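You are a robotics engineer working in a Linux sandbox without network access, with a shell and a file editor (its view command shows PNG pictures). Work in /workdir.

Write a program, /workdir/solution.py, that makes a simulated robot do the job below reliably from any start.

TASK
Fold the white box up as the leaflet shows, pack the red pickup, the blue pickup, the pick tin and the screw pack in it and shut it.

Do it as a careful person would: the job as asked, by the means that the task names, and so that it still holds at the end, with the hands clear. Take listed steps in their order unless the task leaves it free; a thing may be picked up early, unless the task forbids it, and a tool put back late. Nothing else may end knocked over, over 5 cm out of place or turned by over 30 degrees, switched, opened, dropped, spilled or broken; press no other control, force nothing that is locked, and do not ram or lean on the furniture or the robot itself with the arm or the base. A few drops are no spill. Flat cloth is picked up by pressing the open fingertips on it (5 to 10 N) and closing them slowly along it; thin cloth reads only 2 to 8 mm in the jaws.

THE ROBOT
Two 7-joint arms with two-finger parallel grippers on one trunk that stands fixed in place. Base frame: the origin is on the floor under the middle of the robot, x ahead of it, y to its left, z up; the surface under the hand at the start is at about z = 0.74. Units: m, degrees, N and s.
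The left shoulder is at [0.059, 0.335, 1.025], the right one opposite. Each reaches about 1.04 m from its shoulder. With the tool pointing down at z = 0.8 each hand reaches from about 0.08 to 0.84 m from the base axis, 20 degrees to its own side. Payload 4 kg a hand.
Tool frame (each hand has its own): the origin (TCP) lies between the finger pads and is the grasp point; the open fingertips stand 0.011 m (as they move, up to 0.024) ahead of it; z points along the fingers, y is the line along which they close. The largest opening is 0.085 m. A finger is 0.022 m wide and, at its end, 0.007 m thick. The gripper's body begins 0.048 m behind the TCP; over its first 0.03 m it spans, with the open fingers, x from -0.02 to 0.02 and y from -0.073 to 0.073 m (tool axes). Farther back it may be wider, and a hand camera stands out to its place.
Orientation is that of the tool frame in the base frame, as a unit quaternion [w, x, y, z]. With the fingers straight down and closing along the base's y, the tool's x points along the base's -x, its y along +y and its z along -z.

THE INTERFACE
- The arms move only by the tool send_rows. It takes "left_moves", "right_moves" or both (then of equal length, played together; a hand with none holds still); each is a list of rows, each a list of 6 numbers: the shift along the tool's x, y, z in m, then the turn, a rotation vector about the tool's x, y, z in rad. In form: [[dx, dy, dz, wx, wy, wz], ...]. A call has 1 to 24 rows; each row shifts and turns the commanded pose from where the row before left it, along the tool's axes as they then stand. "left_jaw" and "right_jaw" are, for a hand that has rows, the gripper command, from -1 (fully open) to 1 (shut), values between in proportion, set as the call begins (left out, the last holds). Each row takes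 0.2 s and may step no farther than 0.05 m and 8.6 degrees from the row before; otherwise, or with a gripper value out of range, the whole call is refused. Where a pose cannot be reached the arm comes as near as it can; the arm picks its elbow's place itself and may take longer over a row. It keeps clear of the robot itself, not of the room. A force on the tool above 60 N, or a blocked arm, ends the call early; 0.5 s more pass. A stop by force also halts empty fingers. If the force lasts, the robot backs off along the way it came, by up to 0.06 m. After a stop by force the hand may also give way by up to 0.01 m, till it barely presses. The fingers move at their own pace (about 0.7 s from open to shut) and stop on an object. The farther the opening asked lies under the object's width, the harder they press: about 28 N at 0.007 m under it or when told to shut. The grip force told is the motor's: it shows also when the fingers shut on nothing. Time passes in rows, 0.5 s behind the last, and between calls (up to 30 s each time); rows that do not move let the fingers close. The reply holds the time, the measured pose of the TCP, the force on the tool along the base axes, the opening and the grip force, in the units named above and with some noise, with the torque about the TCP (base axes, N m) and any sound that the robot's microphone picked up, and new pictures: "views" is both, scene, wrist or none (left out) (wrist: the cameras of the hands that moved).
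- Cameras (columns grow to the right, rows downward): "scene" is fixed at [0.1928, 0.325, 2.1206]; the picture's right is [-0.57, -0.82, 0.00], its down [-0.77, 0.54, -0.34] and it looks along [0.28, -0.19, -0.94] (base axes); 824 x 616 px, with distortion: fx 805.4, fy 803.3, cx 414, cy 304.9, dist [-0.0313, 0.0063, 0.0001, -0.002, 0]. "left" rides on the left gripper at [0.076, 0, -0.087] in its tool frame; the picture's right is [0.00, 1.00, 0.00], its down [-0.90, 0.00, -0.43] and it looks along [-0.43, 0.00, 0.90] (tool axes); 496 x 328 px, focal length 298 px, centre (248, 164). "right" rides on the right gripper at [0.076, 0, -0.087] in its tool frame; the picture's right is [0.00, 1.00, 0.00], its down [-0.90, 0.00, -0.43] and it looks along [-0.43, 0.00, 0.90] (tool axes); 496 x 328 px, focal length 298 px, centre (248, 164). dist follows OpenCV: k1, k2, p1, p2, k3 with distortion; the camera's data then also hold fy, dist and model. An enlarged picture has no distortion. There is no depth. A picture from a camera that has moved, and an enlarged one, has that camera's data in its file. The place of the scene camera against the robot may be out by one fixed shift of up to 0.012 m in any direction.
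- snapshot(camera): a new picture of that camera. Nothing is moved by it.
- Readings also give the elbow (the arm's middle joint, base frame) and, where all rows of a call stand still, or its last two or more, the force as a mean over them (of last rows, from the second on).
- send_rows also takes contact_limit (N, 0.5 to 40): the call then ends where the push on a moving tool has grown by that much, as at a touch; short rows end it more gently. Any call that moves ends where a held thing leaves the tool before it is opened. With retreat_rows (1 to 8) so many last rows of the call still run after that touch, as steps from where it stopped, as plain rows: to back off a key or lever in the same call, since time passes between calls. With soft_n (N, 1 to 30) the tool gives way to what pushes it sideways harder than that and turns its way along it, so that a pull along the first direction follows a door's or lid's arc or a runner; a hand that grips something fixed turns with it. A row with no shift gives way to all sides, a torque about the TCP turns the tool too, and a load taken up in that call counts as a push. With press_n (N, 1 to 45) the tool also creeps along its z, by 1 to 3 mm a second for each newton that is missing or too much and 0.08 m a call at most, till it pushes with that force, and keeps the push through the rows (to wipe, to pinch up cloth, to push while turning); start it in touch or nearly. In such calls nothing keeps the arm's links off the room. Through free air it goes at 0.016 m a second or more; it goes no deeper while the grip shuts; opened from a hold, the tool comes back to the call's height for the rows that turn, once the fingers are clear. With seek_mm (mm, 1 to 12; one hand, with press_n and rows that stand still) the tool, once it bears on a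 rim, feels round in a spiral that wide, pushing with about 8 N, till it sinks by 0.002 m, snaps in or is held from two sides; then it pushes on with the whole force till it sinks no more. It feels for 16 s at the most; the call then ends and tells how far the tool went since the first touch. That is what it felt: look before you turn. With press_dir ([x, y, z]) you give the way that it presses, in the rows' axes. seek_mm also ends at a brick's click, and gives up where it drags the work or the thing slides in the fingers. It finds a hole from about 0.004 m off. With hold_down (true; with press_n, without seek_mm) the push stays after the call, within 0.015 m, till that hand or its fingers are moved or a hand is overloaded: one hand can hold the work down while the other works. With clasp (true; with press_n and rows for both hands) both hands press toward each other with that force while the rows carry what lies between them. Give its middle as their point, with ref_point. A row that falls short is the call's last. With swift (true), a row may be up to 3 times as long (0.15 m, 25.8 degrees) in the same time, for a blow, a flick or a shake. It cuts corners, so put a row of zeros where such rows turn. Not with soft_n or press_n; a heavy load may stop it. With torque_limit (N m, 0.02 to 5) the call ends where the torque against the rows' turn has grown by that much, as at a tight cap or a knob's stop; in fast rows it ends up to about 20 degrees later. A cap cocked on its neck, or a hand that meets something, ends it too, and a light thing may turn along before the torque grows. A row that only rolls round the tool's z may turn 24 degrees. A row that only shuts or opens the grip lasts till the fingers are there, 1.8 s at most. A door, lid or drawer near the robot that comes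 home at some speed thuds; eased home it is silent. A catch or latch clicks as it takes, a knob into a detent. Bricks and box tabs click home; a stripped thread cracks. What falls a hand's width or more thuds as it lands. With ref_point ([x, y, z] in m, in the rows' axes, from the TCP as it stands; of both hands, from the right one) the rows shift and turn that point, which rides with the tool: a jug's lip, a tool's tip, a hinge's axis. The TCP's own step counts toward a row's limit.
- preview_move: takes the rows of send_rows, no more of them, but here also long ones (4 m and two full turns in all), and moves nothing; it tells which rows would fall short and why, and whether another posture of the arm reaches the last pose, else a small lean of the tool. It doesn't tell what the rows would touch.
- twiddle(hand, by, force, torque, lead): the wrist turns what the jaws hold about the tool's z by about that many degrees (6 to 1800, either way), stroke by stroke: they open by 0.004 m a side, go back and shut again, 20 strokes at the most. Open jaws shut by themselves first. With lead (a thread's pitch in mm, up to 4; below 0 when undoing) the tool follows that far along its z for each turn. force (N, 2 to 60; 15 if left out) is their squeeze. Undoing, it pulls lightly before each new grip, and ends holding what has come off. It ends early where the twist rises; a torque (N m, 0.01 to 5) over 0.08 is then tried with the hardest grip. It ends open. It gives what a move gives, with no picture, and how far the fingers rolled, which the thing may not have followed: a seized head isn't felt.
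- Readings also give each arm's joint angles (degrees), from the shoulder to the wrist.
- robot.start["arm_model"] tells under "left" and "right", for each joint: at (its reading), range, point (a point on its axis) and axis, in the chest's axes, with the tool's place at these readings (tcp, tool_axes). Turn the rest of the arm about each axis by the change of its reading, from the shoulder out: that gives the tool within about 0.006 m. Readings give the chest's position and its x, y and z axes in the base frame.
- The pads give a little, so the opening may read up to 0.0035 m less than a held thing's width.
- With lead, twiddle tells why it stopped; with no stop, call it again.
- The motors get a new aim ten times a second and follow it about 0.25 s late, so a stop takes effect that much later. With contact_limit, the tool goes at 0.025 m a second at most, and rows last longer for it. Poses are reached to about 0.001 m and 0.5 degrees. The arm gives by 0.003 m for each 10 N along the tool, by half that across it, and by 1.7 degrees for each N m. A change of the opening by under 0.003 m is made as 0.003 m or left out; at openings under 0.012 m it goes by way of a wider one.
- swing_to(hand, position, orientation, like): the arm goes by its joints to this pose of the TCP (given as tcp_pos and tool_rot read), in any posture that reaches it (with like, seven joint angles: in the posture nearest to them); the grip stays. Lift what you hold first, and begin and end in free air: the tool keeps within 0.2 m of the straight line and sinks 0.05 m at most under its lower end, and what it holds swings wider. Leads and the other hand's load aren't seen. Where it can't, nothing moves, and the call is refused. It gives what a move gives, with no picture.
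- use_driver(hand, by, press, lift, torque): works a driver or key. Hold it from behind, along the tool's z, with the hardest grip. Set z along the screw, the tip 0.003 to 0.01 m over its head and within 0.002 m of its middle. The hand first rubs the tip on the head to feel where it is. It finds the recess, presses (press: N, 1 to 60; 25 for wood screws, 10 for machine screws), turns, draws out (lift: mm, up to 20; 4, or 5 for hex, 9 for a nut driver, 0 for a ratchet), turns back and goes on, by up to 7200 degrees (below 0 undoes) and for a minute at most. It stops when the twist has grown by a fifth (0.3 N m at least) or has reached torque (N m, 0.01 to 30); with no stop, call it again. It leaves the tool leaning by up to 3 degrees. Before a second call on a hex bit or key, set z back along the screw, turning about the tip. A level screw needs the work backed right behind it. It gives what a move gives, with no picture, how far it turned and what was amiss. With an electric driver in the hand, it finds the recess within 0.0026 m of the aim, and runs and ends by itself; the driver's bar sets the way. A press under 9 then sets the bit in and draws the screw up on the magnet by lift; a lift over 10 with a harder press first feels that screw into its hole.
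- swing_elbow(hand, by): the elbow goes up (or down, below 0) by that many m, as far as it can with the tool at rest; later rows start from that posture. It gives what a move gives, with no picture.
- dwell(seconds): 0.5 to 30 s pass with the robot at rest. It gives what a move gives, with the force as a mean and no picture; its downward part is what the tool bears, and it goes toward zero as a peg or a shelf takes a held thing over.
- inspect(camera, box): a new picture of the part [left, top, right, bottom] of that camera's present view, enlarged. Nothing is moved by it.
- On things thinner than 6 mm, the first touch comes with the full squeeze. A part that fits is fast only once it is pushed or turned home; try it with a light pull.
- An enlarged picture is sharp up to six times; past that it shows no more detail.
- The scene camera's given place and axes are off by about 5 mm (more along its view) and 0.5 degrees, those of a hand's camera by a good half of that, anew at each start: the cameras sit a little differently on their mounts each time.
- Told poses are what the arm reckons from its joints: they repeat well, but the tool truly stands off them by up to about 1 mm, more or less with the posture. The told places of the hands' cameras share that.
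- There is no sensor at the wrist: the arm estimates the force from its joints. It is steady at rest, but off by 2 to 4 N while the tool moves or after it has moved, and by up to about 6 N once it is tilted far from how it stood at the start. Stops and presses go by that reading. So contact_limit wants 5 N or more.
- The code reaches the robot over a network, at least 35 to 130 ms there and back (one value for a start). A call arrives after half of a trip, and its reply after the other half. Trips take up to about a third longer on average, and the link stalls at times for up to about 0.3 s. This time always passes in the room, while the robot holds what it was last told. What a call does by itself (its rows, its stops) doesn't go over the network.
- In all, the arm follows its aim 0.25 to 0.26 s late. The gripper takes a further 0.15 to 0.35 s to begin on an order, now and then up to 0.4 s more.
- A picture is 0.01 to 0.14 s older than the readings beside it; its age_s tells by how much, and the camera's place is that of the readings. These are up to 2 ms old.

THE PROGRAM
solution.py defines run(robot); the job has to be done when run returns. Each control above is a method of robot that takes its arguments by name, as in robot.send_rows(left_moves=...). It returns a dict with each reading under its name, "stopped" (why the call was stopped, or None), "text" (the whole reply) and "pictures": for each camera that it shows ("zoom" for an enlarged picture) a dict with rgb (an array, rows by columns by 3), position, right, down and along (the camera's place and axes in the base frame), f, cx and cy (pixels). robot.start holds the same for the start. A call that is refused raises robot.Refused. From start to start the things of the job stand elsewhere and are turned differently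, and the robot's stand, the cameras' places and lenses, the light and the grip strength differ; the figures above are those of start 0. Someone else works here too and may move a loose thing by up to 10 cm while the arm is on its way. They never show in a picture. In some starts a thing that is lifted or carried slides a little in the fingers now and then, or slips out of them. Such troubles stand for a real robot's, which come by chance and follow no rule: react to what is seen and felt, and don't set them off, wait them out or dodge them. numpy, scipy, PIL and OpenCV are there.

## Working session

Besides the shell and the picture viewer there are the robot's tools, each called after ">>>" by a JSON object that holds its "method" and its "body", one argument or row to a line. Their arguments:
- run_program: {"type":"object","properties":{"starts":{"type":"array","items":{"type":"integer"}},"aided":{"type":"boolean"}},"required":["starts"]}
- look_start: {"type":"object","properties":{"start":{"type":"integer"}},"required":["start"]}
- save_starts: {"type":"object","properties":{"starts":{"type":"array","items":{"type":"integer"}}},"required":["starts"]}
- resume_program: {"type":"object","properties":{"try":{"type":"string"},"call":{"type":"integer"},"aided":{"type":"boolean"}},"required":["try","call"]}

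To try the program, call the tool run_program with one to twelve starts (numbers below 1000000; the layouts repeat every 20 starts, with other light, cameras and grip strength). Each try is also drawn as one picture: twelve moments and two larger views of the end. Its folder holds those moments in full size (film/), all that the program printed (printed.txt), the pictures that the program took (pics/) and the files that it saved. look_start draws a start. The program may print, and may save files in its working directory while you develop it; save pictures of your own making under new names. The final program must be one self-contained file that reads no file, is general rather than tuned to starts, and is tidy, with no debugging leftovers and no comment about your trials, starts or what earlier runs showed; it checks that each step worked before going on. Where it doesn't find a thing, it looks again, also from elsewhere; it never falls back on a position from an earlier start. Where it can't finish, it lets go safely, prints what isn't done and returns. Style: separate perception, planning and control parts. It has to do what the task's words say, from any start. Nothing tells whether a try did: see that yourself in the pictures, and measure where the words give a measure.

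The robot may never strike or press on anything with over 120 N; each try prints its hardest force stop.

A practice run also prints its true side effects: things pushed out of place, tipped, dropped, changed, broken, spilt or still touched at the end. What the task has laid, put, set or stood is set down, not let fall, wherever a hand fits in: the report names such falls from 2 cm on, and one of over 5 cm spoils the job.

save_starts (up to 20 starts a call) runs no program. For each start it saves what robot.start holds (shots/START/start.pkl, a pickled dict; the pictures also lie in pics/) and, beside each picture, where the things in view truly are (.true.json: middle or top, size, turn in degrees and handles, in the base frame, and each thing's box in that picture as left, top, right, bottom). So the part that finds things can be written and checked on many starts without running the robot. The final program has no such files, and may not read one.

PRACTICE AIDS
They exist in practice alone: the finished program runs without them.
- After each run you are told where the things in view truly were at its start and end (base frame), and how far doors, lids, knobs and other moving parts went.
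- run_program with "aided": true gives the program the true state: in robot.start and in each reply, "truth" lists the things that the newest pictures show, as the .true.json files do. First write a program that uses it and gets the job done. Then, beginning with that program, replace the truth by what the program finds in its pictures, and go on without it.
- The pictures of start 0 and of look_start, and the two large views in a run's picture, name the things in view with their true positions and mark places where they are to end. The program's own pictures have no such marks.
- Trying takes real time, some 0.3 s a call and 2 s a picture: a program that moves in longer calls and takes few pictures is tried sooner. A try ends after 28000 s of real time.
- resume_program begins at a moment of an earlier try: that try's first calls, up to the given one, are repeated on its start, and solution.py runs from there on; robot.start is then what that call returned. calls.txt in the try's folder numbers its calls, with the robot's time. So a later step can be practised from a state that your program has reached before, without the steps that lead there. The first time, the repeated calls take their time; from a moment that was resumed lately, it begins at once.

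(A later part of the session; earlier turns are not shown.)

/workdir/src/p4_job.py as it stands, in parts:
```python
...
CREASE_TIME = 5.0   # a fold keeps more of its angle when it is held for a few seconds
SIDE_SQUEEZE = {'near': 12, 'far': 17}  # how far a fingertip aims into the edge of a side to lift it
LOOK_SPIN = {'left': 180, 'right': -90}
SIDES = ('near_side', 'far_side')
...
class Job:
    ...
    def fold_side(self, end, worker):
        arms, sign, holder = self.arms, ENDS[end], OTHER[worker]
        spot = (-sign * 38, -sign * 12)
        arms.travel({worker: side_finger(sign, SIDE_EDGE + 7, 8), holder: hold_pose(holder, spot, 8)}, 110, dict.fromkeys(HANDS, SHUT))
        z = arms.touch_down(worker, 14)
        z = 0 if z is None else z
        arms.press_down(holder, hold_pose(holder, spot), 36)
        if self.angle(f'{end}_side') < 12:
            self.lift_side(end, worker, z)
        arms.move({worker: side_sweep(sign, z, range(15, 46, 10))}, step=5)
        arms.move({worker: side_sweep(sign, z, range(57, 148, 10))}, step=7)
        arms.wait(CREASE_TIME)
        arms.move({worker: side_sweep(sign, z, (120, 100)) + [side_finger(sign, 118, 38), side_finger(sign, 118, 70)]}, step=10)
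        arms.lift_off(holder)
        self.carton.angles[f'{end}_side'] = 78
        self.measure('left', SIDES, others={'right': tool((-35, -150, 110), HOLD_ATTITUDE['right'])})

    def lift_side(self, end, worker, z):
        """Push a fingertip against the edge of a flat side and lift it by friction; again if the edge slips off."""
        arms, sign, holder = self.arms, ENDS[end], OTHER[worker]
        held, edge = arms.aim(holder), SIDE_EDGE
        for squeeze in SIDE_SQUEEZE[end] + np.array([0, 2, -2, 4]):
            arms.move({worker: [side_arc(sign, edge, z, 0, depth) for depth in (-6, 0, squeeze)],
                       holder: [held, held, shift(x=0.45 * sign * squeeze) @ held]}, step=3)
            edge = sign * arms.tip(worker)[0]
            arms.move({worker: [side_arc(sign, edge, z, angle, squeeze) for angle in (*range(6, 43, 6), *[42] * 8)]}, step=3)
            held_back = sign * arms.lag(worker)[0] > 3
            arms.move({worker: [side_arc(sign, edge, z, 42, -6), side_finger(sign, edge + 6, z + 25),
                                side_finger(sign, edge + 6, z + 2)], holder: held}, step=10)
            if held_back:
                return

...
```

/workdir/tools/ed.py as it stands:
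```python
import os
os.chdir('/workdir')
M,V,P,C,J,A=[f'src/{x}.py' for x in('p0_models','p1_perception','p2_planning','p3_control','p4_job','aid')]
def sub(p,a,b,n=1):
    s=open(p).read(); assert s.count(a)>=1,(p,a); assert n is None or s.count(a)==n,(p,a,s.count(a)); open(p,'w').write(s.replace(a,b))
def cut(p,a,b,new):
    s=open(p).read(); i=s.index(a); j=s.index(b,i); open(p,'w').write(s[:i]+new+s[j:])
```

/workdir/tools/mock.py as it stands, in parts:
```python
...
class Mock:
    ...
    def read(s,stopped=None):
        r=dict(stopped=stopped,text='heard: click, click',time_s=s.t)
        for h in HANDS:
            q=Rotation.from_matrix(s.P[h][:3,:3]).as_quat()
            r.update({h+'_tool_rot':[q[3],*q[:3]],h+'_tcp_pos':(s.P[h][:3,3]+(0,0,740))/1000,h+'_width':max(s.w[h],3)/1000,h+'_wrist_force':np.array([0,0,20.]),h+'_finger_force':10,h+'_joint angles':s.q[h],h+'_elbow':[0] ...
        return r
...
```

```bash
cd /workdir; for s in 32 44 46 47 53 54 55; do echo == $s; ./ps 088.$s "lift_side:17(59|62)" 130 | head -8; done
```

```text
== 32
67 lift_side:1759 r [-144 -0 0] e[-11 -0 0] F[-14 -3 1] w0 | l [38 12 9] e[5 0 17] F[1 4 33] w0 
68 lift_side:1762 r [-122 -0 24] e[0 -0 0] F[-1 0 -1] w0 
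70 lift_side:1759 r [-141 -0 0] e[-12 -1 0] F[-18 -2 2] w0 | l [39 11 9] e[8 -0 17] F[6 2 31] w0 
71 lift_side:1762 r [-134 -0 22] e[-16 -1 -0] F[-21 -2 4] w0 ns=29
95 lift_side:1759 l [144 2 7] e[16 2 7] F[24 -0 -0] w0 | r [-38 -11 8] e[-8 0 19] F[-11 -10 38] w0 fs=8
96 lift_side:1762 l [133 3 32] e[14 3 11] F[18 3 8] w0 fs=41
== 44
81 lift_side:1759 r [-146 -1 0] e[-13 -2 0] F[-16 -2 0] w0 | l [39 11 9] e[6 -1 17] F[4 3 33] w0 
82 lift_side:1762 r [-124 -1 24] e[1 -1 1] F[1 -1 -4] w0 
84 lift_side:1759 r [-145 -1 0] e[-13 -2 1] F[-21 -4 5] w0 | l [39 11 9] e[8 -1 16] F[8 2 31] w0 
85 lift_side:1762 r [-137 -1 23] e[-15 -2 1] F[-22 -4 7] w0 ns=29
109 lift_side:1759 l [143 0 6] e[16 0 6] F[22 -1 -0] w0 | r [-37 -11 9] e[-7 0 19] F[-14 -15 41] w0 fs=7
110 lift_side:1762 l [133 0 30] e[15 1 10] F[17 1 9] w0 fs=39
136 lift_side:1759 l [139 0 6] e[11 0 7] F[14 -1 6] w0 | r [-37 -11 10] e[-7 1 19] F[-10 -15 37] w0 fs=29
137 lift_side:1762 l [115 0 20] e[1 1 -1] F[4 0 -1] w0 fs=68
== 46
80 lift_side:1759 r [-146 -1 0] e[-14 -1 1] F[-17 -1 4] w0 | l [38 12 9] e[5 0 16] F[4 3 36] w0 
81 lift_side:1762 r [-125 -0 25] e[0 -1 0] F[1 1 0] w0 
83 lift_side:1759 r [-146 -0 0] e[-14 -1 1] F[-14 -3 2] w0 | l [38 12 9] e[6 0 16] F[7 2 34] w0 
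84 lift_side:1762 r [-123 -0 23] e[0 -1 0] F[-1 1 -0] w0 
86 lift_side:1759 r [-146 -0 0] e[-10 -1 0] F[-11 -0 3] w0 | l [38 12 9] e[5 0 16] F[5 3 36] w0 
87 lift_side:1762 r [-138 -0 27] e[-12 -1 1] F[-12 -1 4] w0 ns=34
111 lift_side:1759 l [144 0 5] e[16 0 5] F[21 1 -0] w0 | r [-36 -10 9] e[-7 1 23] F[-11 -12 37] w0 fs=5
112 lift_side:1762 l [133 0 30] e[15 1 10] F[18 4 8] w0 fs=39
== 47
67 lift_side:1759 r [-144 0 0] e[-11 0 0] F[-15 -5 4] w0 | l [39 11 9] e[7 -0 20] F[0 2 31] w0 
68 lift_side:1762 r [-123 -0 24] e[-0 -0 0] F[1 -2 -0] w0 
70 lift_side:1759 r [-142 -0 0] e[-12 -0 0] F[-15 -6 5] w0 | l [40 11 9] e[9 -0 19] F[4 1 30] w0 
71 lift_side:1762 r [-119 -0 23] e[1 -0 0] F[2 -2 -0] w0 
73 lift_side:1759 r [-140 -0 0] e[-8 -1 1] F[-11 -5 6] w0 | l [42 12 9] e[8 0 20] F[3 1 30] w0 
74 lift_side:1762 r [-131 0 27] e[-11 0 2] F[-15 -7 7] w0 ns=36
98 lift_side:1759 l [144 1 9] e[16 1 9] F[25 -1 -1] w0 | r [-35 -9 9] e[-5 3 24] F[-13 -12 38] w0 fs=10
99 lift_side:1762 l [132 2 34] e[13 2 13] F[18 1 8] w0 fs=44
== 53
95 lift_side:1759 r [-144 -1 0] e[-12 -1 0] F[-13 -3 3] w0 | l [37 12 8] e[5 0 17] F[1 1 34] w0 
96 lift_side:1762 r [-123 -1 24] e[0 -1 -0] F[-1 0 -1] w0 | ARMS230 
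98 lift_side:1759 r [-144 -0 0] e[-13 -1 0] F[-14 -4 2] w0 | l [38 12 9] e[7 0 17] F[4 0 32] w0 
99 lift_side:1762 r [-121 -1 23] e[-0 -1 -0] F[0 0 -0] w0 
101 lift_side:1759 r [-143 -1 0] e[-9 -1 0] F[-11 -4 2] w0 | l [39 12 8] e[6 0 17] F[3 -1 33] w0 
102 lift_side:1762 r [-134 -0 26] e[-11 -0 1] F[-13 -4 3] w0 | ARMS229 ns=36
126 lift_side:1759 l [145 1 7] e[17 1 9] F[23 1 0] w0 | r [-34 -7 9] e[-4 4 24] F[-12 -11 35] w0 fs=9
127 lift_side:1762 l [134 1 31] e[14 2 12] F[16 1 10] w0 fs=42
== 54
81 lift_side:1759 r [-145 -0 0] e[-13 -0 1] F[-13 -2 4] w0 | l [38 12 9] e[6 0 19] F[-0 3 34] w0 
82 lift_side:1762 r [-125 -0 24] e[-2 -1 1] F[0 0 0] w0 
84 lift_side:1759 r [-144 -0 0] e[-13 -0 1] F[-14 -4 7] w0 | l [38 11 9] e[7 -0 19] F[3 1 33] w0 
85 lift_side:1762 r [-123 -0 23] e[-1 -1 0] F[1 1 -0] w0 
87 lift_side:1759 r [-143 -0 -0] e[-8 -0 0] F[-9 -1 3] w0 | l [40 11 9] e[7 -0 19] F[1 2 33] w0 
88 lift_side:1762 r [-136 -0 25] e[-13 -0 -0] F[-13 -3 3] w0 ns=32
112 lift_side:1759 l [143 1 8] e[16 1 8] F[23 -1 0] w0 | r [-36 -8 9] e[-6 3 21] F[-15 -9 34] w0 fs=9
113 lift_side:1762 l [131 1 33] e[13 1 12] F[16 2 8] w0 fs=43
== 55
81 lift_side:1759 r [-145 -0 0] e[-13 -0 1] F[-13 -2 4] w0 | l [38 11 9] e[5 -0 18] F[-1 0 33] w0 
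82 lift_side:1762 r [-124 -0 24] e[-0 -0 1] F[1 2 1] w0 ns=6
84 lift_side:1759 r [-144 -0 -0] e[-13 -1 0] F[-15 -4 4] w0 | l [39 11 9] e[7 -0 18] F[1 1 32] w0 
85 lift_side:1762 r [-134 0 24] e[-13 1 2] F[-14 -3 8] w0 ns=39
109 lift_side:1759 l [144 1 7] e[16 1 7] F[19 -3 -2] w0 | r [-38 -10 9] e[-8 2 21] F[-15 -12 38] w0 fs=8
110 lift_side:1762 l [132 2 33] e[13 2 12] F[15 -1 8] w0 fs=42
136 lift_side:1759 l [138 -0 9] e[10 -0 9] F[12 -2 4] w0 | r [-37 -10 9] e[-7 1 21] F[-14 -9 37] w0 fs=32
137 lift_side:1762 l [115 0 21] e[2 0 -0] F[1 1 -2] w0 fs=70
```

```bash
cd /workdir; python3 - <<'E'
exec(open('tools/ed.py').read())
sub(J,"SIDE_SQUEEZE = {'near': 12, 'far': 17}  # how far a fingertip aims into the edge of a side to lift it\n",
"SIDE_SQUEEZES = {'near': (10, 14, 12, 17, 10), 'far': (17, 19, 15, 21, 17)}     # how far a fingertip aims into a side's edge\n"
"SIDE_HOLDS = {'near': (38, 12), 'far': (-38, -25)}      # where the other hand holds the floor down meanwhile\n")
sub(J,"        spot = (-sign * 38, -sign * 12)\n","        spot = SIDE_HOLDS[end]\n")
sub(J,"for squeeze in SIDE_SQUEEZE[end] + np.array([0, 2, -2, 4]):","for squeeze in SIDE_SQUEEZES[end]:")
E
./mk
```

```text
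(no output)
```

>>> {"method": "run_program", "body": {
  "starts": [47,53,55,56,57,58,59,60],
  "aided": true
}}

```text
start 47: the program ran to its end; ended at 722 s after 346 calls; force stops 0; side effects: none; picture: runs/089_start47/film.png
truly, at the start (base frame, m): white box middle [0.539, 0.189, 0.741], turned 7.0 degrees; red pickup middle [0.572, -0.117, 0.75], turned 95.0 degrees; white box inside top [0.539, 0.191, 0.743], turned 7.0 degrees; blue pickup middle [0.49, -0.074, 0.75], turned 50.0 degrees; pick tin middle [0.669, -0.053, 0.749], turned 131.0 degrees; screw pack middle [0.779, -0.075, 0.749], turned -13.0 degrees; cream dome knob middle [0.51, -0.225, 0.749], turned 90.0 degrees; cream dome knob middle [0.58, -0.225, 0.749], turned 90.0 degrees; control pot middle [0.489, -0.291, 0.756], turned -82.0 degrees; control pot middle [0.559, -0.288, 0.756], turned -102.0 degrees; cream dome knob middle [0.65, -0.225, 0.749], turned 90.0 degrees; control pot middle [0.629, -0.29, 0.756], turned -85.0 degrees; white box back wall middle [0.528, 0.289, 0.741], turned to -0.0 degrees (shut 90.0, open 0.0); white box left side middle [0.43, 0.177, 0.741], turned to 0.0 degrees (shut 90.0, open 0.0); white box left back ear middle [0.418, 0.276, 0.741], turned to 0.0 degrees (shut 90.0, open 0.0); white box front wall middle [0.551, 0.089, 0.741], turned to -0.0 degrees (shut 90.0, open 0.0)
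truly, at the end (base frame, m): white box middle [0.554, 0.192, 0.742], turned -1.0 degrees; red pickup middle [0.572, -0.117, 0.75], turned 95.0 degrees; white box inside top [0.554, 0.194, 0.743], turned -1.0 degrees; blue pickup middle [0.49, -0.074, 0.75], turned 50.0 degrees; pick tin middle [0.669, -0.053, 0.749], turned 131.0 degrees; screw pack middle [0.779, -0.075, 0.749], turned -13.0 degrees; white box inner wall middle [0.552, 0.075, 0.798], turned to 56.7 degrees (shut 90.0, open 0.0); white box left front ear middle [0.489, 0.113, 0.771], turned to 76.7 degrees (shut 90.0, open 0.0); white box wall top middle [0.552, 0.074, 0.772], turned to 6.0 degrees (shut 90.0, open 0.0); white box front wall middle [0.553, 0.096, 0.756], turned to 35.9 degrees (shut 90.0, open 0.0); white box left side middle [0.462, 0.193, 0.765], turned to 77.9 degrees (shut 90.0, open 0.0); white box right front ear middle [0.616, 0.112, 0.771], turned to 76.8 degrees (shut 90.0, open 0.0); white box left back ear middle [0.463, 0.293, 0.765], turned to -1.2 degrees (shut 90.0, open 0.0); white box right side middle [0.645, 0.191, 0.765], turned to 78.3 degrees (shut 90.0, open 0.0); white box back wall middle [0.555, 0.293, 0.742], turned to -0.0 degrees (shut 90.0, open 0.0); white box right back ear middle [0.646, 0.291, 0.765], turned to -0.9 degrees (shut 90.0, open 0.0)
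truly, parts that move: white box back wall turns from 90 (shut) to 0 (open) degrees: -0 at the start, -0 to 0.1 on the way, -0 at the end; white box left side turns from 90 (shut) to 0 (open) degrees: 0 at the start, 0 to 135.2 on the way, 77.9 at the end; white box left back ear turns from 90 (shut) to 0 (open) degrees: 0 at the start, -1.8 to 0 on the way, -1.2 at the end; white box front wall turns from 90 (shut) to 0 (open) degrees: -0 at the start, -0 to 92.5 on the way, 35.9 at the end; white box left lid wing turns from 90 (shut) to 0 (open) degrees: 0 at the start, 0 to 0 on the way, 0 at the end; white box left front ear turns from 90 (shut) to 0 (open) degrees: -0 at the start, -1.8 to 133.3 on the way, 76.7 at the end; white box lid turns from 90 (shut) to 0 (open) degrees: 0 at the start, -0.1 to 0 on the way, 0 at the end; white box lid flap turns from 90 (shut) to 0 (open) degrees: 0 at the start, 0 to 0 on the way, 0 at the end
Trouble while trying to raise the front wall and lock the inner wall: the tabs do not click home.
Trouble while trying to raise the front wall and lock the inner wall: the tabs do not click home.
Trouble while trying to raise the front wall and lock the inner wall: the tabs do not click home.
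FAIL 4 Trouble('the robot could not raise the front wall and lock the inner wall')

start 53: the program ran to its end; ended at 911 s after 425 calls; force stops 0; side effects: none; picture: runs/089_start53/film.png
truly, at the start (base frame, m): white box middle [0.521, 0.29, 0.742], turned 28.0 degrees; red pickup middle [0.391, -0.134, 0.75], turned 72.0 degrees; white box inside top [0.52, 0.291, 0.743], turned 28.0 degrees; blue pickup middle [0.369, 0.05, 0.75], turned 69.0 degrees; pick tin middle [0.541, 0.041, 0.749], turned -62.0 degrees; screw pack middle [0.498, -0.083, 0.749], turned -134.0 degrees; cream dome knob middle [0.53, -0.175, 0.749], turned 90.0 degrees; cream dome knob middle [0.6, -0.175, 0.749], turned 90.0 degrees; cream dome knob middle [0.46, -0.175, 0.749], turned 90.0 degrees; white box back wall middle [0.473, 0.379, 0.741], turned to 0.0 degrees (shut 90.0, open 0.0); white box right side middle [0.618, 0.342, 0.742], turned to 0.0 degrees (shut 90.0, open 0.0); control pot middle [0.509, -0.239, 0.756], turned -102.0 degrees; white box right back ear middle [0.571, 0.43, 0.741], turned to 0.0 degrees (shut 90.0, open 0.0); control pot middle [0.579, -0.241, 0.756], turned -85.0 degrees; control pot middle [0.439, -0.241, 0.756], turned -82.0 degrees; white box left side middle [0.423, 0.238, 0.742], turned to -0.0 degrees (shut 90.0, open 0.0)
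truly, at the end (base frame, m): white box middle [0.425, 0.212, 0.741], turned 0.0 degrees; red pickup middle [0.393, 0.241, 0.753], turned -180.0 degrees; white box inside top [0.425, 0.214, 0.743], turned 0.0 degrees; blue pickup middle [0.393, 0.184, 0.753], turned 180.0 degrees; pick tin middle [0.47, 0.245, 0.752], turned -2.0 degrees; screw pack middle [0.475, 0.183, 0.752], turned -90.0 degrees; white box wall top middle [0.424, 0.139, 0.79], turned to 80.2 degrees (shut 90.0, open 0.0); white box front wall middle [0.424, 0.136, 0.766], turned to 89.5 degrees (shut 90.0, open 0.0); white box lid flap middle [0.424, 0.147, 0.772], turned to 87.6 degrees (shut 90.0, open 0.0); white box inner wall middle [0.424, 0.143, 0.767], turned to 98.9 degrees (shut 90.0, open 0.0); white box lid middle [0.425, 0.22, 0.79], turned to 91.9 degrees (shut 90.0, open 0.0); white box right lid wing middle [0.507, 0.216, 0.772], turned to 87.6 degrees (shut 90.0, open 0.0); white box left lid wing middle [0.342, 0.217, 0.772], turned to 87.8 degrees (shut 90.0, open 0.0); white box right side middle [0.511, 0.212, 0.766], turned to 89.1 degrees (shut 90.0, open 0.0); white box left side middle [0.338, 0.213, 0.766], turned to 89.9 degrees (shut 90.0, open 0.0); white box back wall middle [0.425, 0.29, 0.766], turned to 87.3 degrees (shut 90.0, open 0.0)
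truly, parts that move: white box back wall turns from 90 (shut) to 0 (open) degrees: 0 at the start, -1.6 to 90.5 on the way, 87.3 at the end; white box right side turns from 90 (shut) to 0 (open) degrees: 0 at the start, 0 to 137.6 on the way, 89.1 at the end; white box right back ear turns from 90 (shut) to 0 (open) degrees: 0 at the start, -6.4 to 147.4 on the way, 89.6 at the end; white box left side turns from 90 (shut) to 0 (open) degrees: -0 at the start, -0 to 135.9 on the way, 89.9 at the end; white box left back ear turns from 90 (shut) to 0 (open) degrees: 0 at the start, -2.9 to 148.7 on the way, 89.4 at the end; white box left front ear turns from 90 (shut) to 0 (open) degrees: -0 at the start, -2.9 to 132.9 on the way, 89.6 at the end; white box front wall turns from 90 (shut) to 0 (open) degrees: -0 at the start, -0 to 90.5 on the way, 89.5 at the end; white box left lid wing turns from 90 (shut) to 0 (open) degrees: 0 at the start, 0 to 103.9 on the way, 87.8 at the end
Trouble while trying to raise the back wall and fold the wings and the tuck flap: the left hand has no hold on the lid.
DONE

start 55: the program ran to its end; ended at 819 s after 393 calls; force stops 0; side effects: none; picture: runs/089_start55/film.png
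truly, at the start (base frame, m): white box middle [0.509, 0.165, 0.741], turned 20.0 degrees; red pickup middle [0.753, -0.116, 0.75], turned 92.0 degrees; white box inside top [0.508, 0.166, 0.743], turned 20.0 degrees; blue pickup middle [0.561, -0.058, 0.75], turned 159.0 degrees; pick tin middle [0.666, -0.041, 0.749], turned -124.0 degrees; screw pack middle [0.486, -0.172, 0.749], turned -156.0 degrees; white box left back ear middle [0.371, 0.222, 0.741], turned to 0.0 degrees (shut 90.0, open 0.0); white box left side middle [0.404, 0.127, 0.741], turned to 0.0 degrees (shut 90.0, open 0.0); white box back wall middle [0.475, 0.26, 0.741], turned to -0.0 degrees (shut 90.0, open 0.0); cream dome knob middle [0.51, -0.225, 0.749], turned 90.0 degrees; white box left lid wing middle [0.347, 0.318, 0.741], turned to 0.0 degrees (shut 90.0, open 0.0); white box lid middle [0.442, 0.349, 0.741], turned to -0.0 degrees (shut 90.0, open 0.0); cream dome knob middle [0.58, -0.225, 0.749], turned 90.0 degrees; control pot middle [0.489, -0.291, 0.756], turned -82.0 degrees; white box left front ear middle [0.439, 0.031, 0.741], turned to -0.0 degrees (shut 90.0, open 0.0); white box front wall middle [0.542, 0.07, 0.741], turned to -0.0 degrees (shut 90.0, open 0.0)
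truly, at the end (base frame, m): white box middle [0.472, 0.126, 0.741], turned 0.0 degrees; red pickup middle [0.447, 0.158, 0.753], turned 179.0 degrees; white box inside top [0.472, 0.128, 0.743], turned 0.0 degrees; blue pickup middle [0.442, 0.101, 0.753], turned 179.0 degrees; pick tin middle [0.521, 0.161, 0.752], turned -64.0 degrees; screw pack middle [0.522, 0.1, 0.752], turned -91.0 degrees; white box wall top middle [0.472, 0.053, 0.79], turned to 79.4 degrees (shut 90.0, open 0.0); white box front wall middle [0.472, 0.05, 0.766], turned to 89.5 degrees (shut 90.0, open 0.0); white box lid flap middle [0.472, 0.061, 0.771], turned to 87.3 degrees (shut 90.0, open 0.0); white box inner wall middle [0.472, 0.057, 0.767], turned to 99.6 degrees (shut 90.0, open 0.0); white box lid middle [0.472, 0.134, 0.79], turned to 92.2 degrees (shut 90.0, open 0.0); white box left lid wing middle [0.389, 0.131, 0.772], turned to 87.8 degrees (shut 90.0, open 0.0); white box right lid wing middle [0.555, 0.13, 0.772], turned to 87.6 degrees (shut 90.0, open 0.0); white box left side middle [0.386, 0.127, 0.766], turned to 90.0 degrees (shut 90.0, open 0.0); white box right side middle [0.559, 0.126, 0.766], turned to 89.1 degrees (shut 90.0, open 0.0); white box back wall middle [0.473, 0.204, 0.766], turned to 87.3 degrees (shut 90.0, open 0.0)
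truly, parts that move: white box left back ear turns from 90 (shut) to 0 (open) degrees: 0 at the start, -3.3 to 143.4 on the way, 89.4 at the end; white box left side turns from 90 (shut) to 0 (open) degrees: 0 at the start, 0 to 136.1 on the way, 90 at the end; white box back wall turns from 90 (shut) to 0 (open) degrees: -0 at the start, -1.4 to 89.5 on the way, 87.3 at the end; white box left lid wing turns from 90 (shut) to 0 (open) degrees: 0 at the start, -0.1 to 104.1 on the way, 87.8 at the end; white box lid turns from 90 (shut) to 0 (open) degrees: -0 at the start, -0.6 to 92.2 on the way, 92.2 at the end; white box left front ear turns from 90 (shut) to 0 (open) degrees: -0 at the start, -3.3 to 134.7 on the way, 89.6 at the end; white box front wall turns from 90 (shut) to 0 (open) degrees: -0 at the start, -0 to 90.5 on the way, 89.5 at the end; white box right back ear turns from 90 (shut) to 0 (open) degrees: 0 at the start, -4.7 to 145.3 on the way, 89.5 at the end
DONE

start 56: the program ran to its end; ended at 798 s after 368 calls; force stops 0; side effects: none; picture: runs/089_start56/film.png
truly, at the start (base frame, m): white box middle [0.452, 0.087, 0.741], turned -7.0 degrees; red pickup middle [0.404, -0.241, 0.75], turned 117.0 degrees; white box inside top [0.453, 0.088, 0.743], turned -7.0 degrees; blue pickup middle [0.626, -0.144, 0.75], turned 111.0 degrees; pick tin middle [0.508, -0.267, 0.749], turned 6.0 degrees; screw pack middle [0.676, -0.25, 0.749], turned 130.0 degrees; cream dome knob middle [0.46, -0.375, 0.749], turned 90.0 degrees; cream dome knob middle [0.53, -0.375, 0.749], turned 90.0 degrees; control pot middle [0.439, -0.441, 0.756], turned -82.0 degrees; control pot middle [0.509, -0.439, 0.756], turned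 -102.0 degrees; white box front wall middle [0.441, -0.013, 0.741], turned to -0.0 degrees (shut 90.0, open 0.0); white box right side middle [0.562, 0.074, 0.741], turned to 0.0 degrees (shut 90.0, open 0.0); white box wall top middle [0.437, -0.041, 0.741], turned to -0.0 degrees (shut 90.0, open 0.0); white box left side middle [0.343, 0.1, 0.741], turned to 0.0 degrees (shut 90.0, open 0.0); white box back wall middle [0.464, 0.187, 0.741], turned to -0.0 degrees (shut 90.0, open 0.0); cream dome knob middle [0.6, -0.375, 0.749], turned 90.0 degrees
truly, at the end (base frame, m): white box middle [0.463, 0.054, 0.741], turned 0.0 degrees; red pickup middle [0.431, 0.084, 0.753], turned -179.0 degrees; white box inside top [0.463, 0.056, 0.743], turned 0.0 degrees; blue pickup middle [0.43, 0.026, 0.753], turned -179.0 degrees; pick tin middle [0.506, 0.087, 0.752], turned 65.0 degrees; screw pack middle [0.51, 0.026, 0.752], turned 91.0 degrees; white box wall top middle [0.463, -0.02, 0.79], turned to 79.8 degrees (shut 90.0, open 0.0); white box front wall middle [0.463, -0.023, 0.766], turned to 89.5 degrees (shut 90.0, open 0.0); white box lid flap middle [0.463, -0.011, 0.771], turned to 87.4 degrees (shut 90.0, open 0.0); white box inner wall middle [0.463, -0.016, 0.767], turned to 99.2 degrees (shut 90.0, open 0.0); white box lid middle [0.463, 0.061, 0.79], turned to 92.2 degrees (shut 90.0, open 0.0); white box left lid wing middle [0.38, 0.057, 0.772], turned to 87.8 degrees (shut 90.0, open 0.0); white box right lid wing middle [0.545, 0.058, 0.772], turned to 87.6 degrees (shut 90.0, open 0.0); white box left side middle [0.376, 0.053, 0.766], turned to 89.8 degrees (shut 90.0, open 0.0); white box right side middle [0.55, 0.054, 0.766], turned to 89.1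 degrees (shut 90.0, open 0.0); white box back wall middle [0.462, 0.132, 0.766], turned to 87.3 degrees (shut 90.0, open 0.0)
truly, parts that move: white box front wall turns from 90 (shut) to 0 (open) degrees: -0 at the start, -0 to 90.5 on the way, 89.5 at the end; white box right side turns from 90 (shut) to 0 (open) degrees: 0 at the start, 0 to 137.7 on the way, 89.1 at the end; white box wall top turns from 90 (shut) to 0 (open) degrees: -0 at the start, -0 to 97.4 on the way, 79.8 at the end; white box left side turns from 90 (shut) to 0 (open) degrees: 0 at the start, 0 to 135.6 on the way, 89.8 at the end; white box back wall turns from 90 (shut) to 0 (open) degrees: -0 at the start, -1.3 to 90.5 on the way, 87.3 at the end; white box left lid wing turns from 90 (shut) to 0 (open) degrees: 0 at the start, 0 to 103.2 on the way, 87.8 at the end; white box left back ear turns from 90 (shut) to 0 (open) degrees: 0 at the start, -2.4 to 146 on the way, 89.4 at the end; white box lid turns from 90 (shut) to 0 (open) degrees: 0 at the start, -0.8 to 92.2 on the way, 92.2 at the end
DONE

start 57: the program ran to its end; ended at 860 s after 387 calls; force stops 0; side effects: none; picture: runs/089_start57/film.png
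truly, at the start (base frame, m): white box middle [0.511, 0.097, 0.741], turned 23.0 degrees; red pickup middle [0.434, -0.125, 0.75], turned -154.0 degrees; white box inside top [0.51, 0.099, 0.743], turned 23.0 degrees; blue pickup middle [0.685, -0.156, 0.75], turned -119.0 degrees; pick tin middle [0.595, -0.142, 0.749], turned -152.0 degrees; screw pack middle [0.511, -0.214, 0.749], turned -134.0 degrees; control pot middle [0.559, -0.338, 0.756], turned -102.0 degrees; control pot middle [0.489, -0.341, 0.756], turned -82.0 degrees; cream dome knob middle [0.51, -0.275, 0.749], turned 90.0 degrees; cream dome knob middle [0.58, -0.275, 0.749], turned 90.0 degrees; control pot middle [0.629, -0.34, 0.756], turned -85.0 degrees; cream dome knob middle [0.65, -0.275, 0.749], turned 90.0 degrees; jack socket middle [0.695, -0.34, 0.755], turned -96.0 degrees; bare control plate middle [0.67, -0.5, 0.758], turned -90.0 degrees; white box left side middle [0.409, 0.054, 0.741], turned to 0.0 degrees (shut 90.0, open 0.0); white box left back ear middle [0.37, 0.146, 0.741], turned to 0.0 degrees (shut 90.0, open 0.0)
truly, at the end (base frame, m): white box middle [0.472, 0.118, 0.741], turned -1.0 degrees; red pickup middle [0.441, 0.149, 0.753], turned -1.0 degrees; white box inside top [0.472, 0.119, 0.743], turned -1.0 degrees; blue pickup middle [0.439, 0.093, 0.753], turned -2.0 degrees; pick tin middle [0.518, 0.15, 0.752], turned -95.0 degrees; screw pack middle [0.519, 0.088, 0.752], turned -91.0 degrees; white box wall top middle [0.47, 0.044, 0.79], turned to 79.5 degrees (shut 90.0, open 0.0); white box front wall middle [0.47, 0.041, 0.766], turned to 89.5 degrees (shut 90.0, open 0.0); white box lid flap middle [0.47, 0.052, 0.771], turned to 87.5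 degrees (shut 90.0, open 0.0); white box inner wall middle [0.47, 0.048, 0.767], turned to 99.5 degrees (shut 90.0, open 0.0); white box lid middle [0.472, 0.125, 0.79], turned to 92.1 degrees (shut 90.0, open 0.0); white box left lid wing middle [0.389, 0.123, 0.772], turned to 87.8 degrees (shut 90.0, open 0.0); white box right lid wing middle [0.554, 0.12, 0.772], turned to 87.6 degrees (shut 90.0, open 0.0); white box left side middle [0.385, 0.119, 0.766], turned to 89.9 degrees (shut 90.0, open 0.0); white box right side middle [0.558, 0.116, 0.766], turned to 89.1 degrees (shut 90.0, open 0.0); cream dome knob middle [0.51, -0.275, 0.749], turned 90.0 degrees
truly, parts that move: white box left side turns from 90 (shut) to 0 (open) degrees: 0 at the start, 0 to 136.3 on the way, 89.9 at the end; white box left back ear turns from 90 (shut) to 0 (open) degrees: 0 at the start, -3.7 to 143.6 on the way, 89.4 at the end; white box lid turns from 90 (shut) to 0 (open) degrees: -0 at the start, -0.7 to 92.1 on the way, 92.1 at the end; white box left lid wing turns from 90 (shut) to 0 (open) degrees: 0 at the start, -0.6 to 104.1 on the way, 87.8 at the end; white box back wall turns from 90 (shut) to 0 (open) degrees: -0 at the start, -1.4 to 90 on the way, 87.3 at the end; white box lid flap turns from 90 (shut) to 0 (open) degrees: 0 at the start, -0.7 to 107.2 on the way, 87.5 at the end; white box left front ear turns from 90 (shut) to 0 (open) degrees: -0 at the start, -3.7 to 136 on the way, 89.6 at the end; white box right lid wing turns from 90 (shut) to 0 (open) degrees: 0 at the start, 0 to 103.5 on the way, 87.6 at the end
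DONE

start 58: the program ran to its end; ended at 881 s after 416 calls; force stops 0; side effects: none; picture: runs/089_start58/film.png
truly, at the start (base frame, m): white box middle [0.379, 0.129, 0.741], turned 3.0 degrees; red pickup middle [0.281, -0.121, 0.75], turned 131.0 degrees; white box inside top [0.379, 0.13, 0.743], turned 3.0 degrees; blue pickup middle [0.324, -0.251, 0.75], turned -91.0 degrees; pick tin middle [0.583, -0.21, 0.749], turned 43.0 degrees; screw pack middle [0.471, -0.182, 0.749], turned 174.0 degrees; box leaflet middle [0.622, 0.109, 0.873], turned -90.0 degrees; jack socket middle [0.545, -0.39, 0.755], turned -96.0 degrees; cream dome knob middle [0.5, -0.325, 0.749], turned 90.0 degrees; control pot middle [0.479, -0.391, 0.756], turned -85.0 degrees; white box right side middle [0.49, 0.134, 0.741], turned to 0.0 degrees (shut 90.0, open 0.0); cream dome knob middle [0.43, -0.325, 0.749], turned 90.0 degrees; white box right front ear middle [0.494, 0.031, 0.741], turned to -0.0 degrees (shut 90.0, open 0.0); control plate leaflet middle [0.694, -0.55, 0.873], turned -90.0 degrees; white box right back ear middle [0.485, 0.234, 0.741], turned to 0.0 degrees (shut 90.0, open 0.0); white box front wall middle [0.384, 0.028, 0.741], turned to -0.0 degrees (shut 90.0, open 0.0)
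truly, at the end (base frame, m): white box middle [0.402, 0.046, 0.741], turned 0.0 degrees; red pickup middle [0.374, 0.077, 0.753], turned -179.0 degrees; white box inside top [0.402, 0.048, 0.743], turned 0.0 degrees; blue pickup middle [0.371, 0.022, 0.753], turned 0.0 degrees; pick tin middle [0.45, 0.081, 0.752], turned 91.0 degrees; screw pack middle [0.452, 0.019, 0.752], turned -90.0 degrees; white box wall top middle [0.403, -0.027, 0.79], turned to 78.9 degrees (shut 90.0, open 0.0); white box front wall middle [0.403, -0.03, 0.766], turned to 89.5 degrees (shut 90.0, open 0.0); white box inner wall middle [0.403, -0.023, 0.767], turned to 100.1 degrees (shut 90.0, open 0.0); white box lid flap middle [0.402, -0.019, 0.769], turned to 86.8 degrees (shut 90.0, open 0.0); white box lid middle [0.402, 0.053, 0.789], turned to 92.9 degrees (shut 90.0, open 0.0); white box left lid wing middle [0.319, 0.05, 0.771], turned to 87.8 degrees (shut 90.0, open 0.0); white box right lid wing middle [0.485, 0.051, 0.771], turned to 87.7 degrees (shut 90.0, open 0.0); white box left side middle [0.316, 0.046, 0.766], turned to 89.9 degrees (shut 90.0, open 0.0); white box right side middle [0.489, 0.047, 0.766], turned to 89.3 degrees (shut 90.0, open 0.0); cream dome knob middle [0.43, -0.325, 0.749], turned 90.0 degrees
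truly, parts that move: white box right side turns from 90 (shut) to 0 (open) degrees: 0 at the start, 0 to 137.4 on the way, 89.3 at the end; white box right front ear turns from 90 (shut) to 0 (open) degrees: -0 at the start, -6 to 136.8 on the way, 89.6 at the end; white box right back ear turns from 90 (shut) to 0 (open) degrees: 0 at the start, -6 to 147.4 on the way, 89.4 at the end; white box front wall turns from 90 (shut) to 0 (open) degrees: -0 at the start, -0 to 90.6 on the way, 89.5 at the end; white box back wall turns from 90 (shut) to 0 (open) degrees: -0 at the start, -1.3 to 90.5 on the way, 87.5 at the end; white box lid turns from 90 (shut) to 0 (open) degrees: 0 at the start, -0.7 to 92.9 on the way, 92.9 at the end; white box right lid wing turns from 90 (shut) to 0 (open) degrees: 0 at the start, 0 to 103.1 on the way, 87.7 at the end; white box inner wall turns from 90 (shut) to 0 (open) degrees: 0 at the start, 0 to 123.8 on the way, 100.1 at the end
DONE

start 59: the program ran to its end; ended at 831 s after 383 calls; force stops 0; side effects: none; picture: runs/089_start59/film.png
truly, at the start (base frame, m): white box middle [0.453, 0.208, 0.741], turned 16.0 degrees; red pickup middle [0.325, -0.202, 0.75], turned 153.0 degrees; white box inside top [0.453, 0.21, 0.743], turned 16.0 degrees; blue pickup middle [0.71, -0.092, 0.75], turned -160.0 degrees; pick tin middle [0.464, -0.043, 0.749], turned 15.0 degrees; screw pack middle [0.483, -0.128, 0.749], turned -32.0 degrees; white box back wall middle [0.425, 0.305, 0.741], turned to -0.0 degrees (shut 90.0, open 0.0); white box right back ear middle [0.532, 0.335, 0.741], turned to 0.0 degrees (shut 90.0, open 0.0); white box right side middle [0.56, 0.239, 0.741], turned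 to 0.0 degrees (shut 90.0, open 0.0); cream dome knob middle [0.48, -0.225, 0.749], turned 90.0 degrees; cream dome knob middle [0.55, -0.225, 0.749], turned 90.0 degrees; cream dome knob middle [0.41, -0.225, 0.749], turned 90.0 degrees; control pot middle [0.529, -0.291, 0.756], turned -85.0 degrees; box leaflet middle [0.721, 0.228, 0.873], turned -85.0 degrees; white box lid middle [0.399, 0.397, 0.741], turned to 0.0 degrees (shut 90.0, open 0.0); control pot middle [0.459, -0.289, 0.756], turned -102.0 degrees
truly, at the end (base frame, m): white box middle [0.451, 0.122, 0.741], turned 0.0 degrees; red pickup middle [0.423, 0.154, 0.753], turned -180.0 degrees; white box inside top [0.451, 0.124, 0.743], turned 0.0 degrees; blue pickup middle [0.422, 0.097, 0.753], turned 0.0 degrees; pick tin middle [0.5, 0.158, 0.752], turned 76.0 degrees; screw pack middle [0.501, 0.095, 0.752], turned -89.0 degrees; white box wall top middle [0.451, 0.049, 0.79], turned to 80.7 degrees (shut 90.0, open 0.0); white box front wall middle [0.451, 0.045, 0.766], turned to 89.5 degrees (shut 90.0, open 0.0); white box lid flap middle [0.451, 0.057, 0.772], turned to 87.8 degrees (shut 90.0, open 0.0); white box inner wall middle [0.451, 0.052, 0.767], turned to 98.4 degrees (shut 90.0, open 0.0); white box lid middle [0.451, 0.129, 0.791], turned to 91.7 degrees (shut 90.0, open 0.0); white box left lid wing middle [0.368, 0.125, 0.773], turned to 87.8 degrees (shut 90.0, open 0.0); white box right lid wing middle [0.533, 0.126, 0.773], turned to 87.6 degrees (shut 90.0, open 0.0); cream dome knob middle [0.48, -0.225, 0.749], turned 90.0 degrees; white box left side middle [0.364, 0.122, 0.766], turned to 89.9 degrees (shut 90.0, open 0.0); white box right side middle [0.538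, 0.123, 0.766], turned to 89.1 degrees (shut 90.0, open 0.0)
truly, parts that move: white box back wall turns from 90 (shut) to 0 (open) degrees: -0 at the start, -1.4 to 90.5 on the way, 87.3 at the end; white box right back ear turns from 90 (shut) to 0 (open) degrees: 0 at the start, -6.2 to 142.6 on the way, 89.5 at the end; white box right side turns from 90 (shut) to 0 (open) degrees: 0 at the start, 0 to 137.5 on the way, 89.1 at the end; white box lid turns from 90 (shut) to 0 (open) degrees: 0 at the start, -0.7 to 91.7 on the way, 91.7 at the end; white box left side turns from 90 (shut) to 0 (open) degrees: 0 at the start, 0 to 137.3 on the way, 89.9 at the end; white box left back ear turns from 90 (shut) to 0 (open) degrees: 0 at the start, -5.8 to 143.2 on the way, 89.4 at the end; white box front wall turns from 90 (shut) to 0 (open) degrees: -0 at the start, -0 to 90.5 on the way, 89.5 at the end; white box left lid wing turns from 90 (shut) to 0 (open) degrees: 0 at the start, -0.1 to 102.9 on the way, 87.8 at the end
DONE

start 60: the program ran to its end; ended at 920 s after 441 calls; force stops 0; side effects: none; picture: runs/089_start60/film.png
truly, at the start (base frame, m): white box middle [0.558, 0.232, 0.741], turned -12.0 degrees; red pickup middle [0.457, -0.095, 0.75], turned -103.0 degrees; white box inside top [0.558, 0.234, 0.743], turned -12.0 degrees; blue pickup middle [0.612, -0.009, 0.75], turned -60.0 degrees; pick tin middle [0.552, -0.117, 0.749], turned 26.0 degrees; screw pack middle [0.803, -0.082, 0.749], turned -120.0 degrees; white box left side middle [0.449, 0.255, 0.741], turned to 0.0 degrees (shut 90.0, open 0.0); white box left front ear middle [0.428, 0.155, 0.741], turned to -0.0 degrees (shut 90.0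, open 0.0); white box front wall middle [0.537, 0.133, 0.741], turned to -0.0 degrees (shut 90.0, open 0.0); white box left back ear middle [0.47, 0.353, 0.741], turned to 0.0 degrees (shut 90.0, open 0.0); white box back wall middle [0.579, 0.331, 0.741], turned to -0.0 degrees (shut 90.0, open 0.0); white box wall top middle [0.531, 0.107, 0.741], turned to -0.0 degrees (shut 90.0, open 0.0); white box inner wall middle [0.525, 0.08, 0.741], turned to 0.0 degrees (shut 90.0, open 0.0); white box right side middle [0.666, 0.209, 0.741], turned to 0.0 degrees (shut 90.0, open 0.0); cream dome knob middle [0.51, -0.225, 0.749], turned 90.0 degrees; white box right front ear middle [0.644, 0.109, 0.741], turned to -0.0 degrees (shut 90.0, open 0.0)
truly, at the end (base frame, m): white box middle [0.488, 0.123, 0.741], turned 1.0 degrees; red pickup middle [0.46, 0.153, 0.753], turned 1.0 degrees; white box inside top [0.488, 0.124, 0.743], turned 1.0 degrees; blue pickup middle [0.456, 0.096, 0.753], turned 1.0 degrees; pick tin middle [0.535, 0.158, 0.752], turned 86.0 degrees; screw pack middle [0.537, 0.095, 0.752], turned -89.0 degrees; white box wall top middle [0.49, 0.049, 0.79], turned to 80.4 degrees (shut 90.0, open 0.0); white box front wall middle [0.49, 0.046, 0.766], turned to 89.5 degrees (shut 90.0, open 0.0); white box inner wall middle [0.49, 0.053, 0.767], turned to 98.6 degrees (shut 90.0, open 0.0); white box lid flap middle [0.49, 0.057, 0.77], turned to 87.1 degrees (shut 90.0, open 0.0); white box lid middle [0.488, 0.13, 0.79], turned to 92.5 degrees (shut 90.0, open 0.0); white box left lid wing middle [0.406, 0.125, 0.771], turned to 87.8 degrees (shut 90.0, open 0.0); white box right lid wing middle [0.571, 0.128, 0.771], turned to 87.6 degrees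 (shut 90.0, open 0.0); white box left side middle [0.402, 0.121, 0.766], turned to 89.7 degrees (shut 90.0, open 0.0); white box right side middle [0.575, 0.124, 0.766], turned to 89.2 degrees (shut 90.0, open 0.0); cream dome knob middle [0.65, -0.225, 0.749], turned 90.0 degrees
truly, parts that move: white box left side turns from 90 (shut) to 0 (open) degrees: 0 at the start, 0 to 137.2 on the way, 89.7 at the end; white box left front ear turns from 90 (shut) to 0 (open) degrees: -0 at the start, -5.5 to 136.2 on the way, 89.6 at the end; white box front wall turns from 90 (shut) to 0 (open) degrees: -0 at the start, -0 to 90.5 on the way, 89.5 at the end; white box left back ear turns from 90 (shut) to 0 (open) degrees: 0 at the start, -5.5 to 143 on the way, 89.4 at the end; white box back wall turns from 90 (shut) to 0 (open) degrees: -0 at the start, -1.4 to 90.5 on the way, 87.4 at the end; white box wall top turns from 90 (shut) to 0 (open) degrees: -0 at the start, -0 to 96.3 on the way, 80.4 at the end; white box inner wall turns from 90 (shut) to 0 (open) degrees: 0 at the start, 0 to 109.5 on the way, 98.6 at the end; white box right side turns from 90 (shut) to 0 (open) degrees: 0 at the start, 0 to 136.4 on the way, 89.2 at the end
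DONE
```

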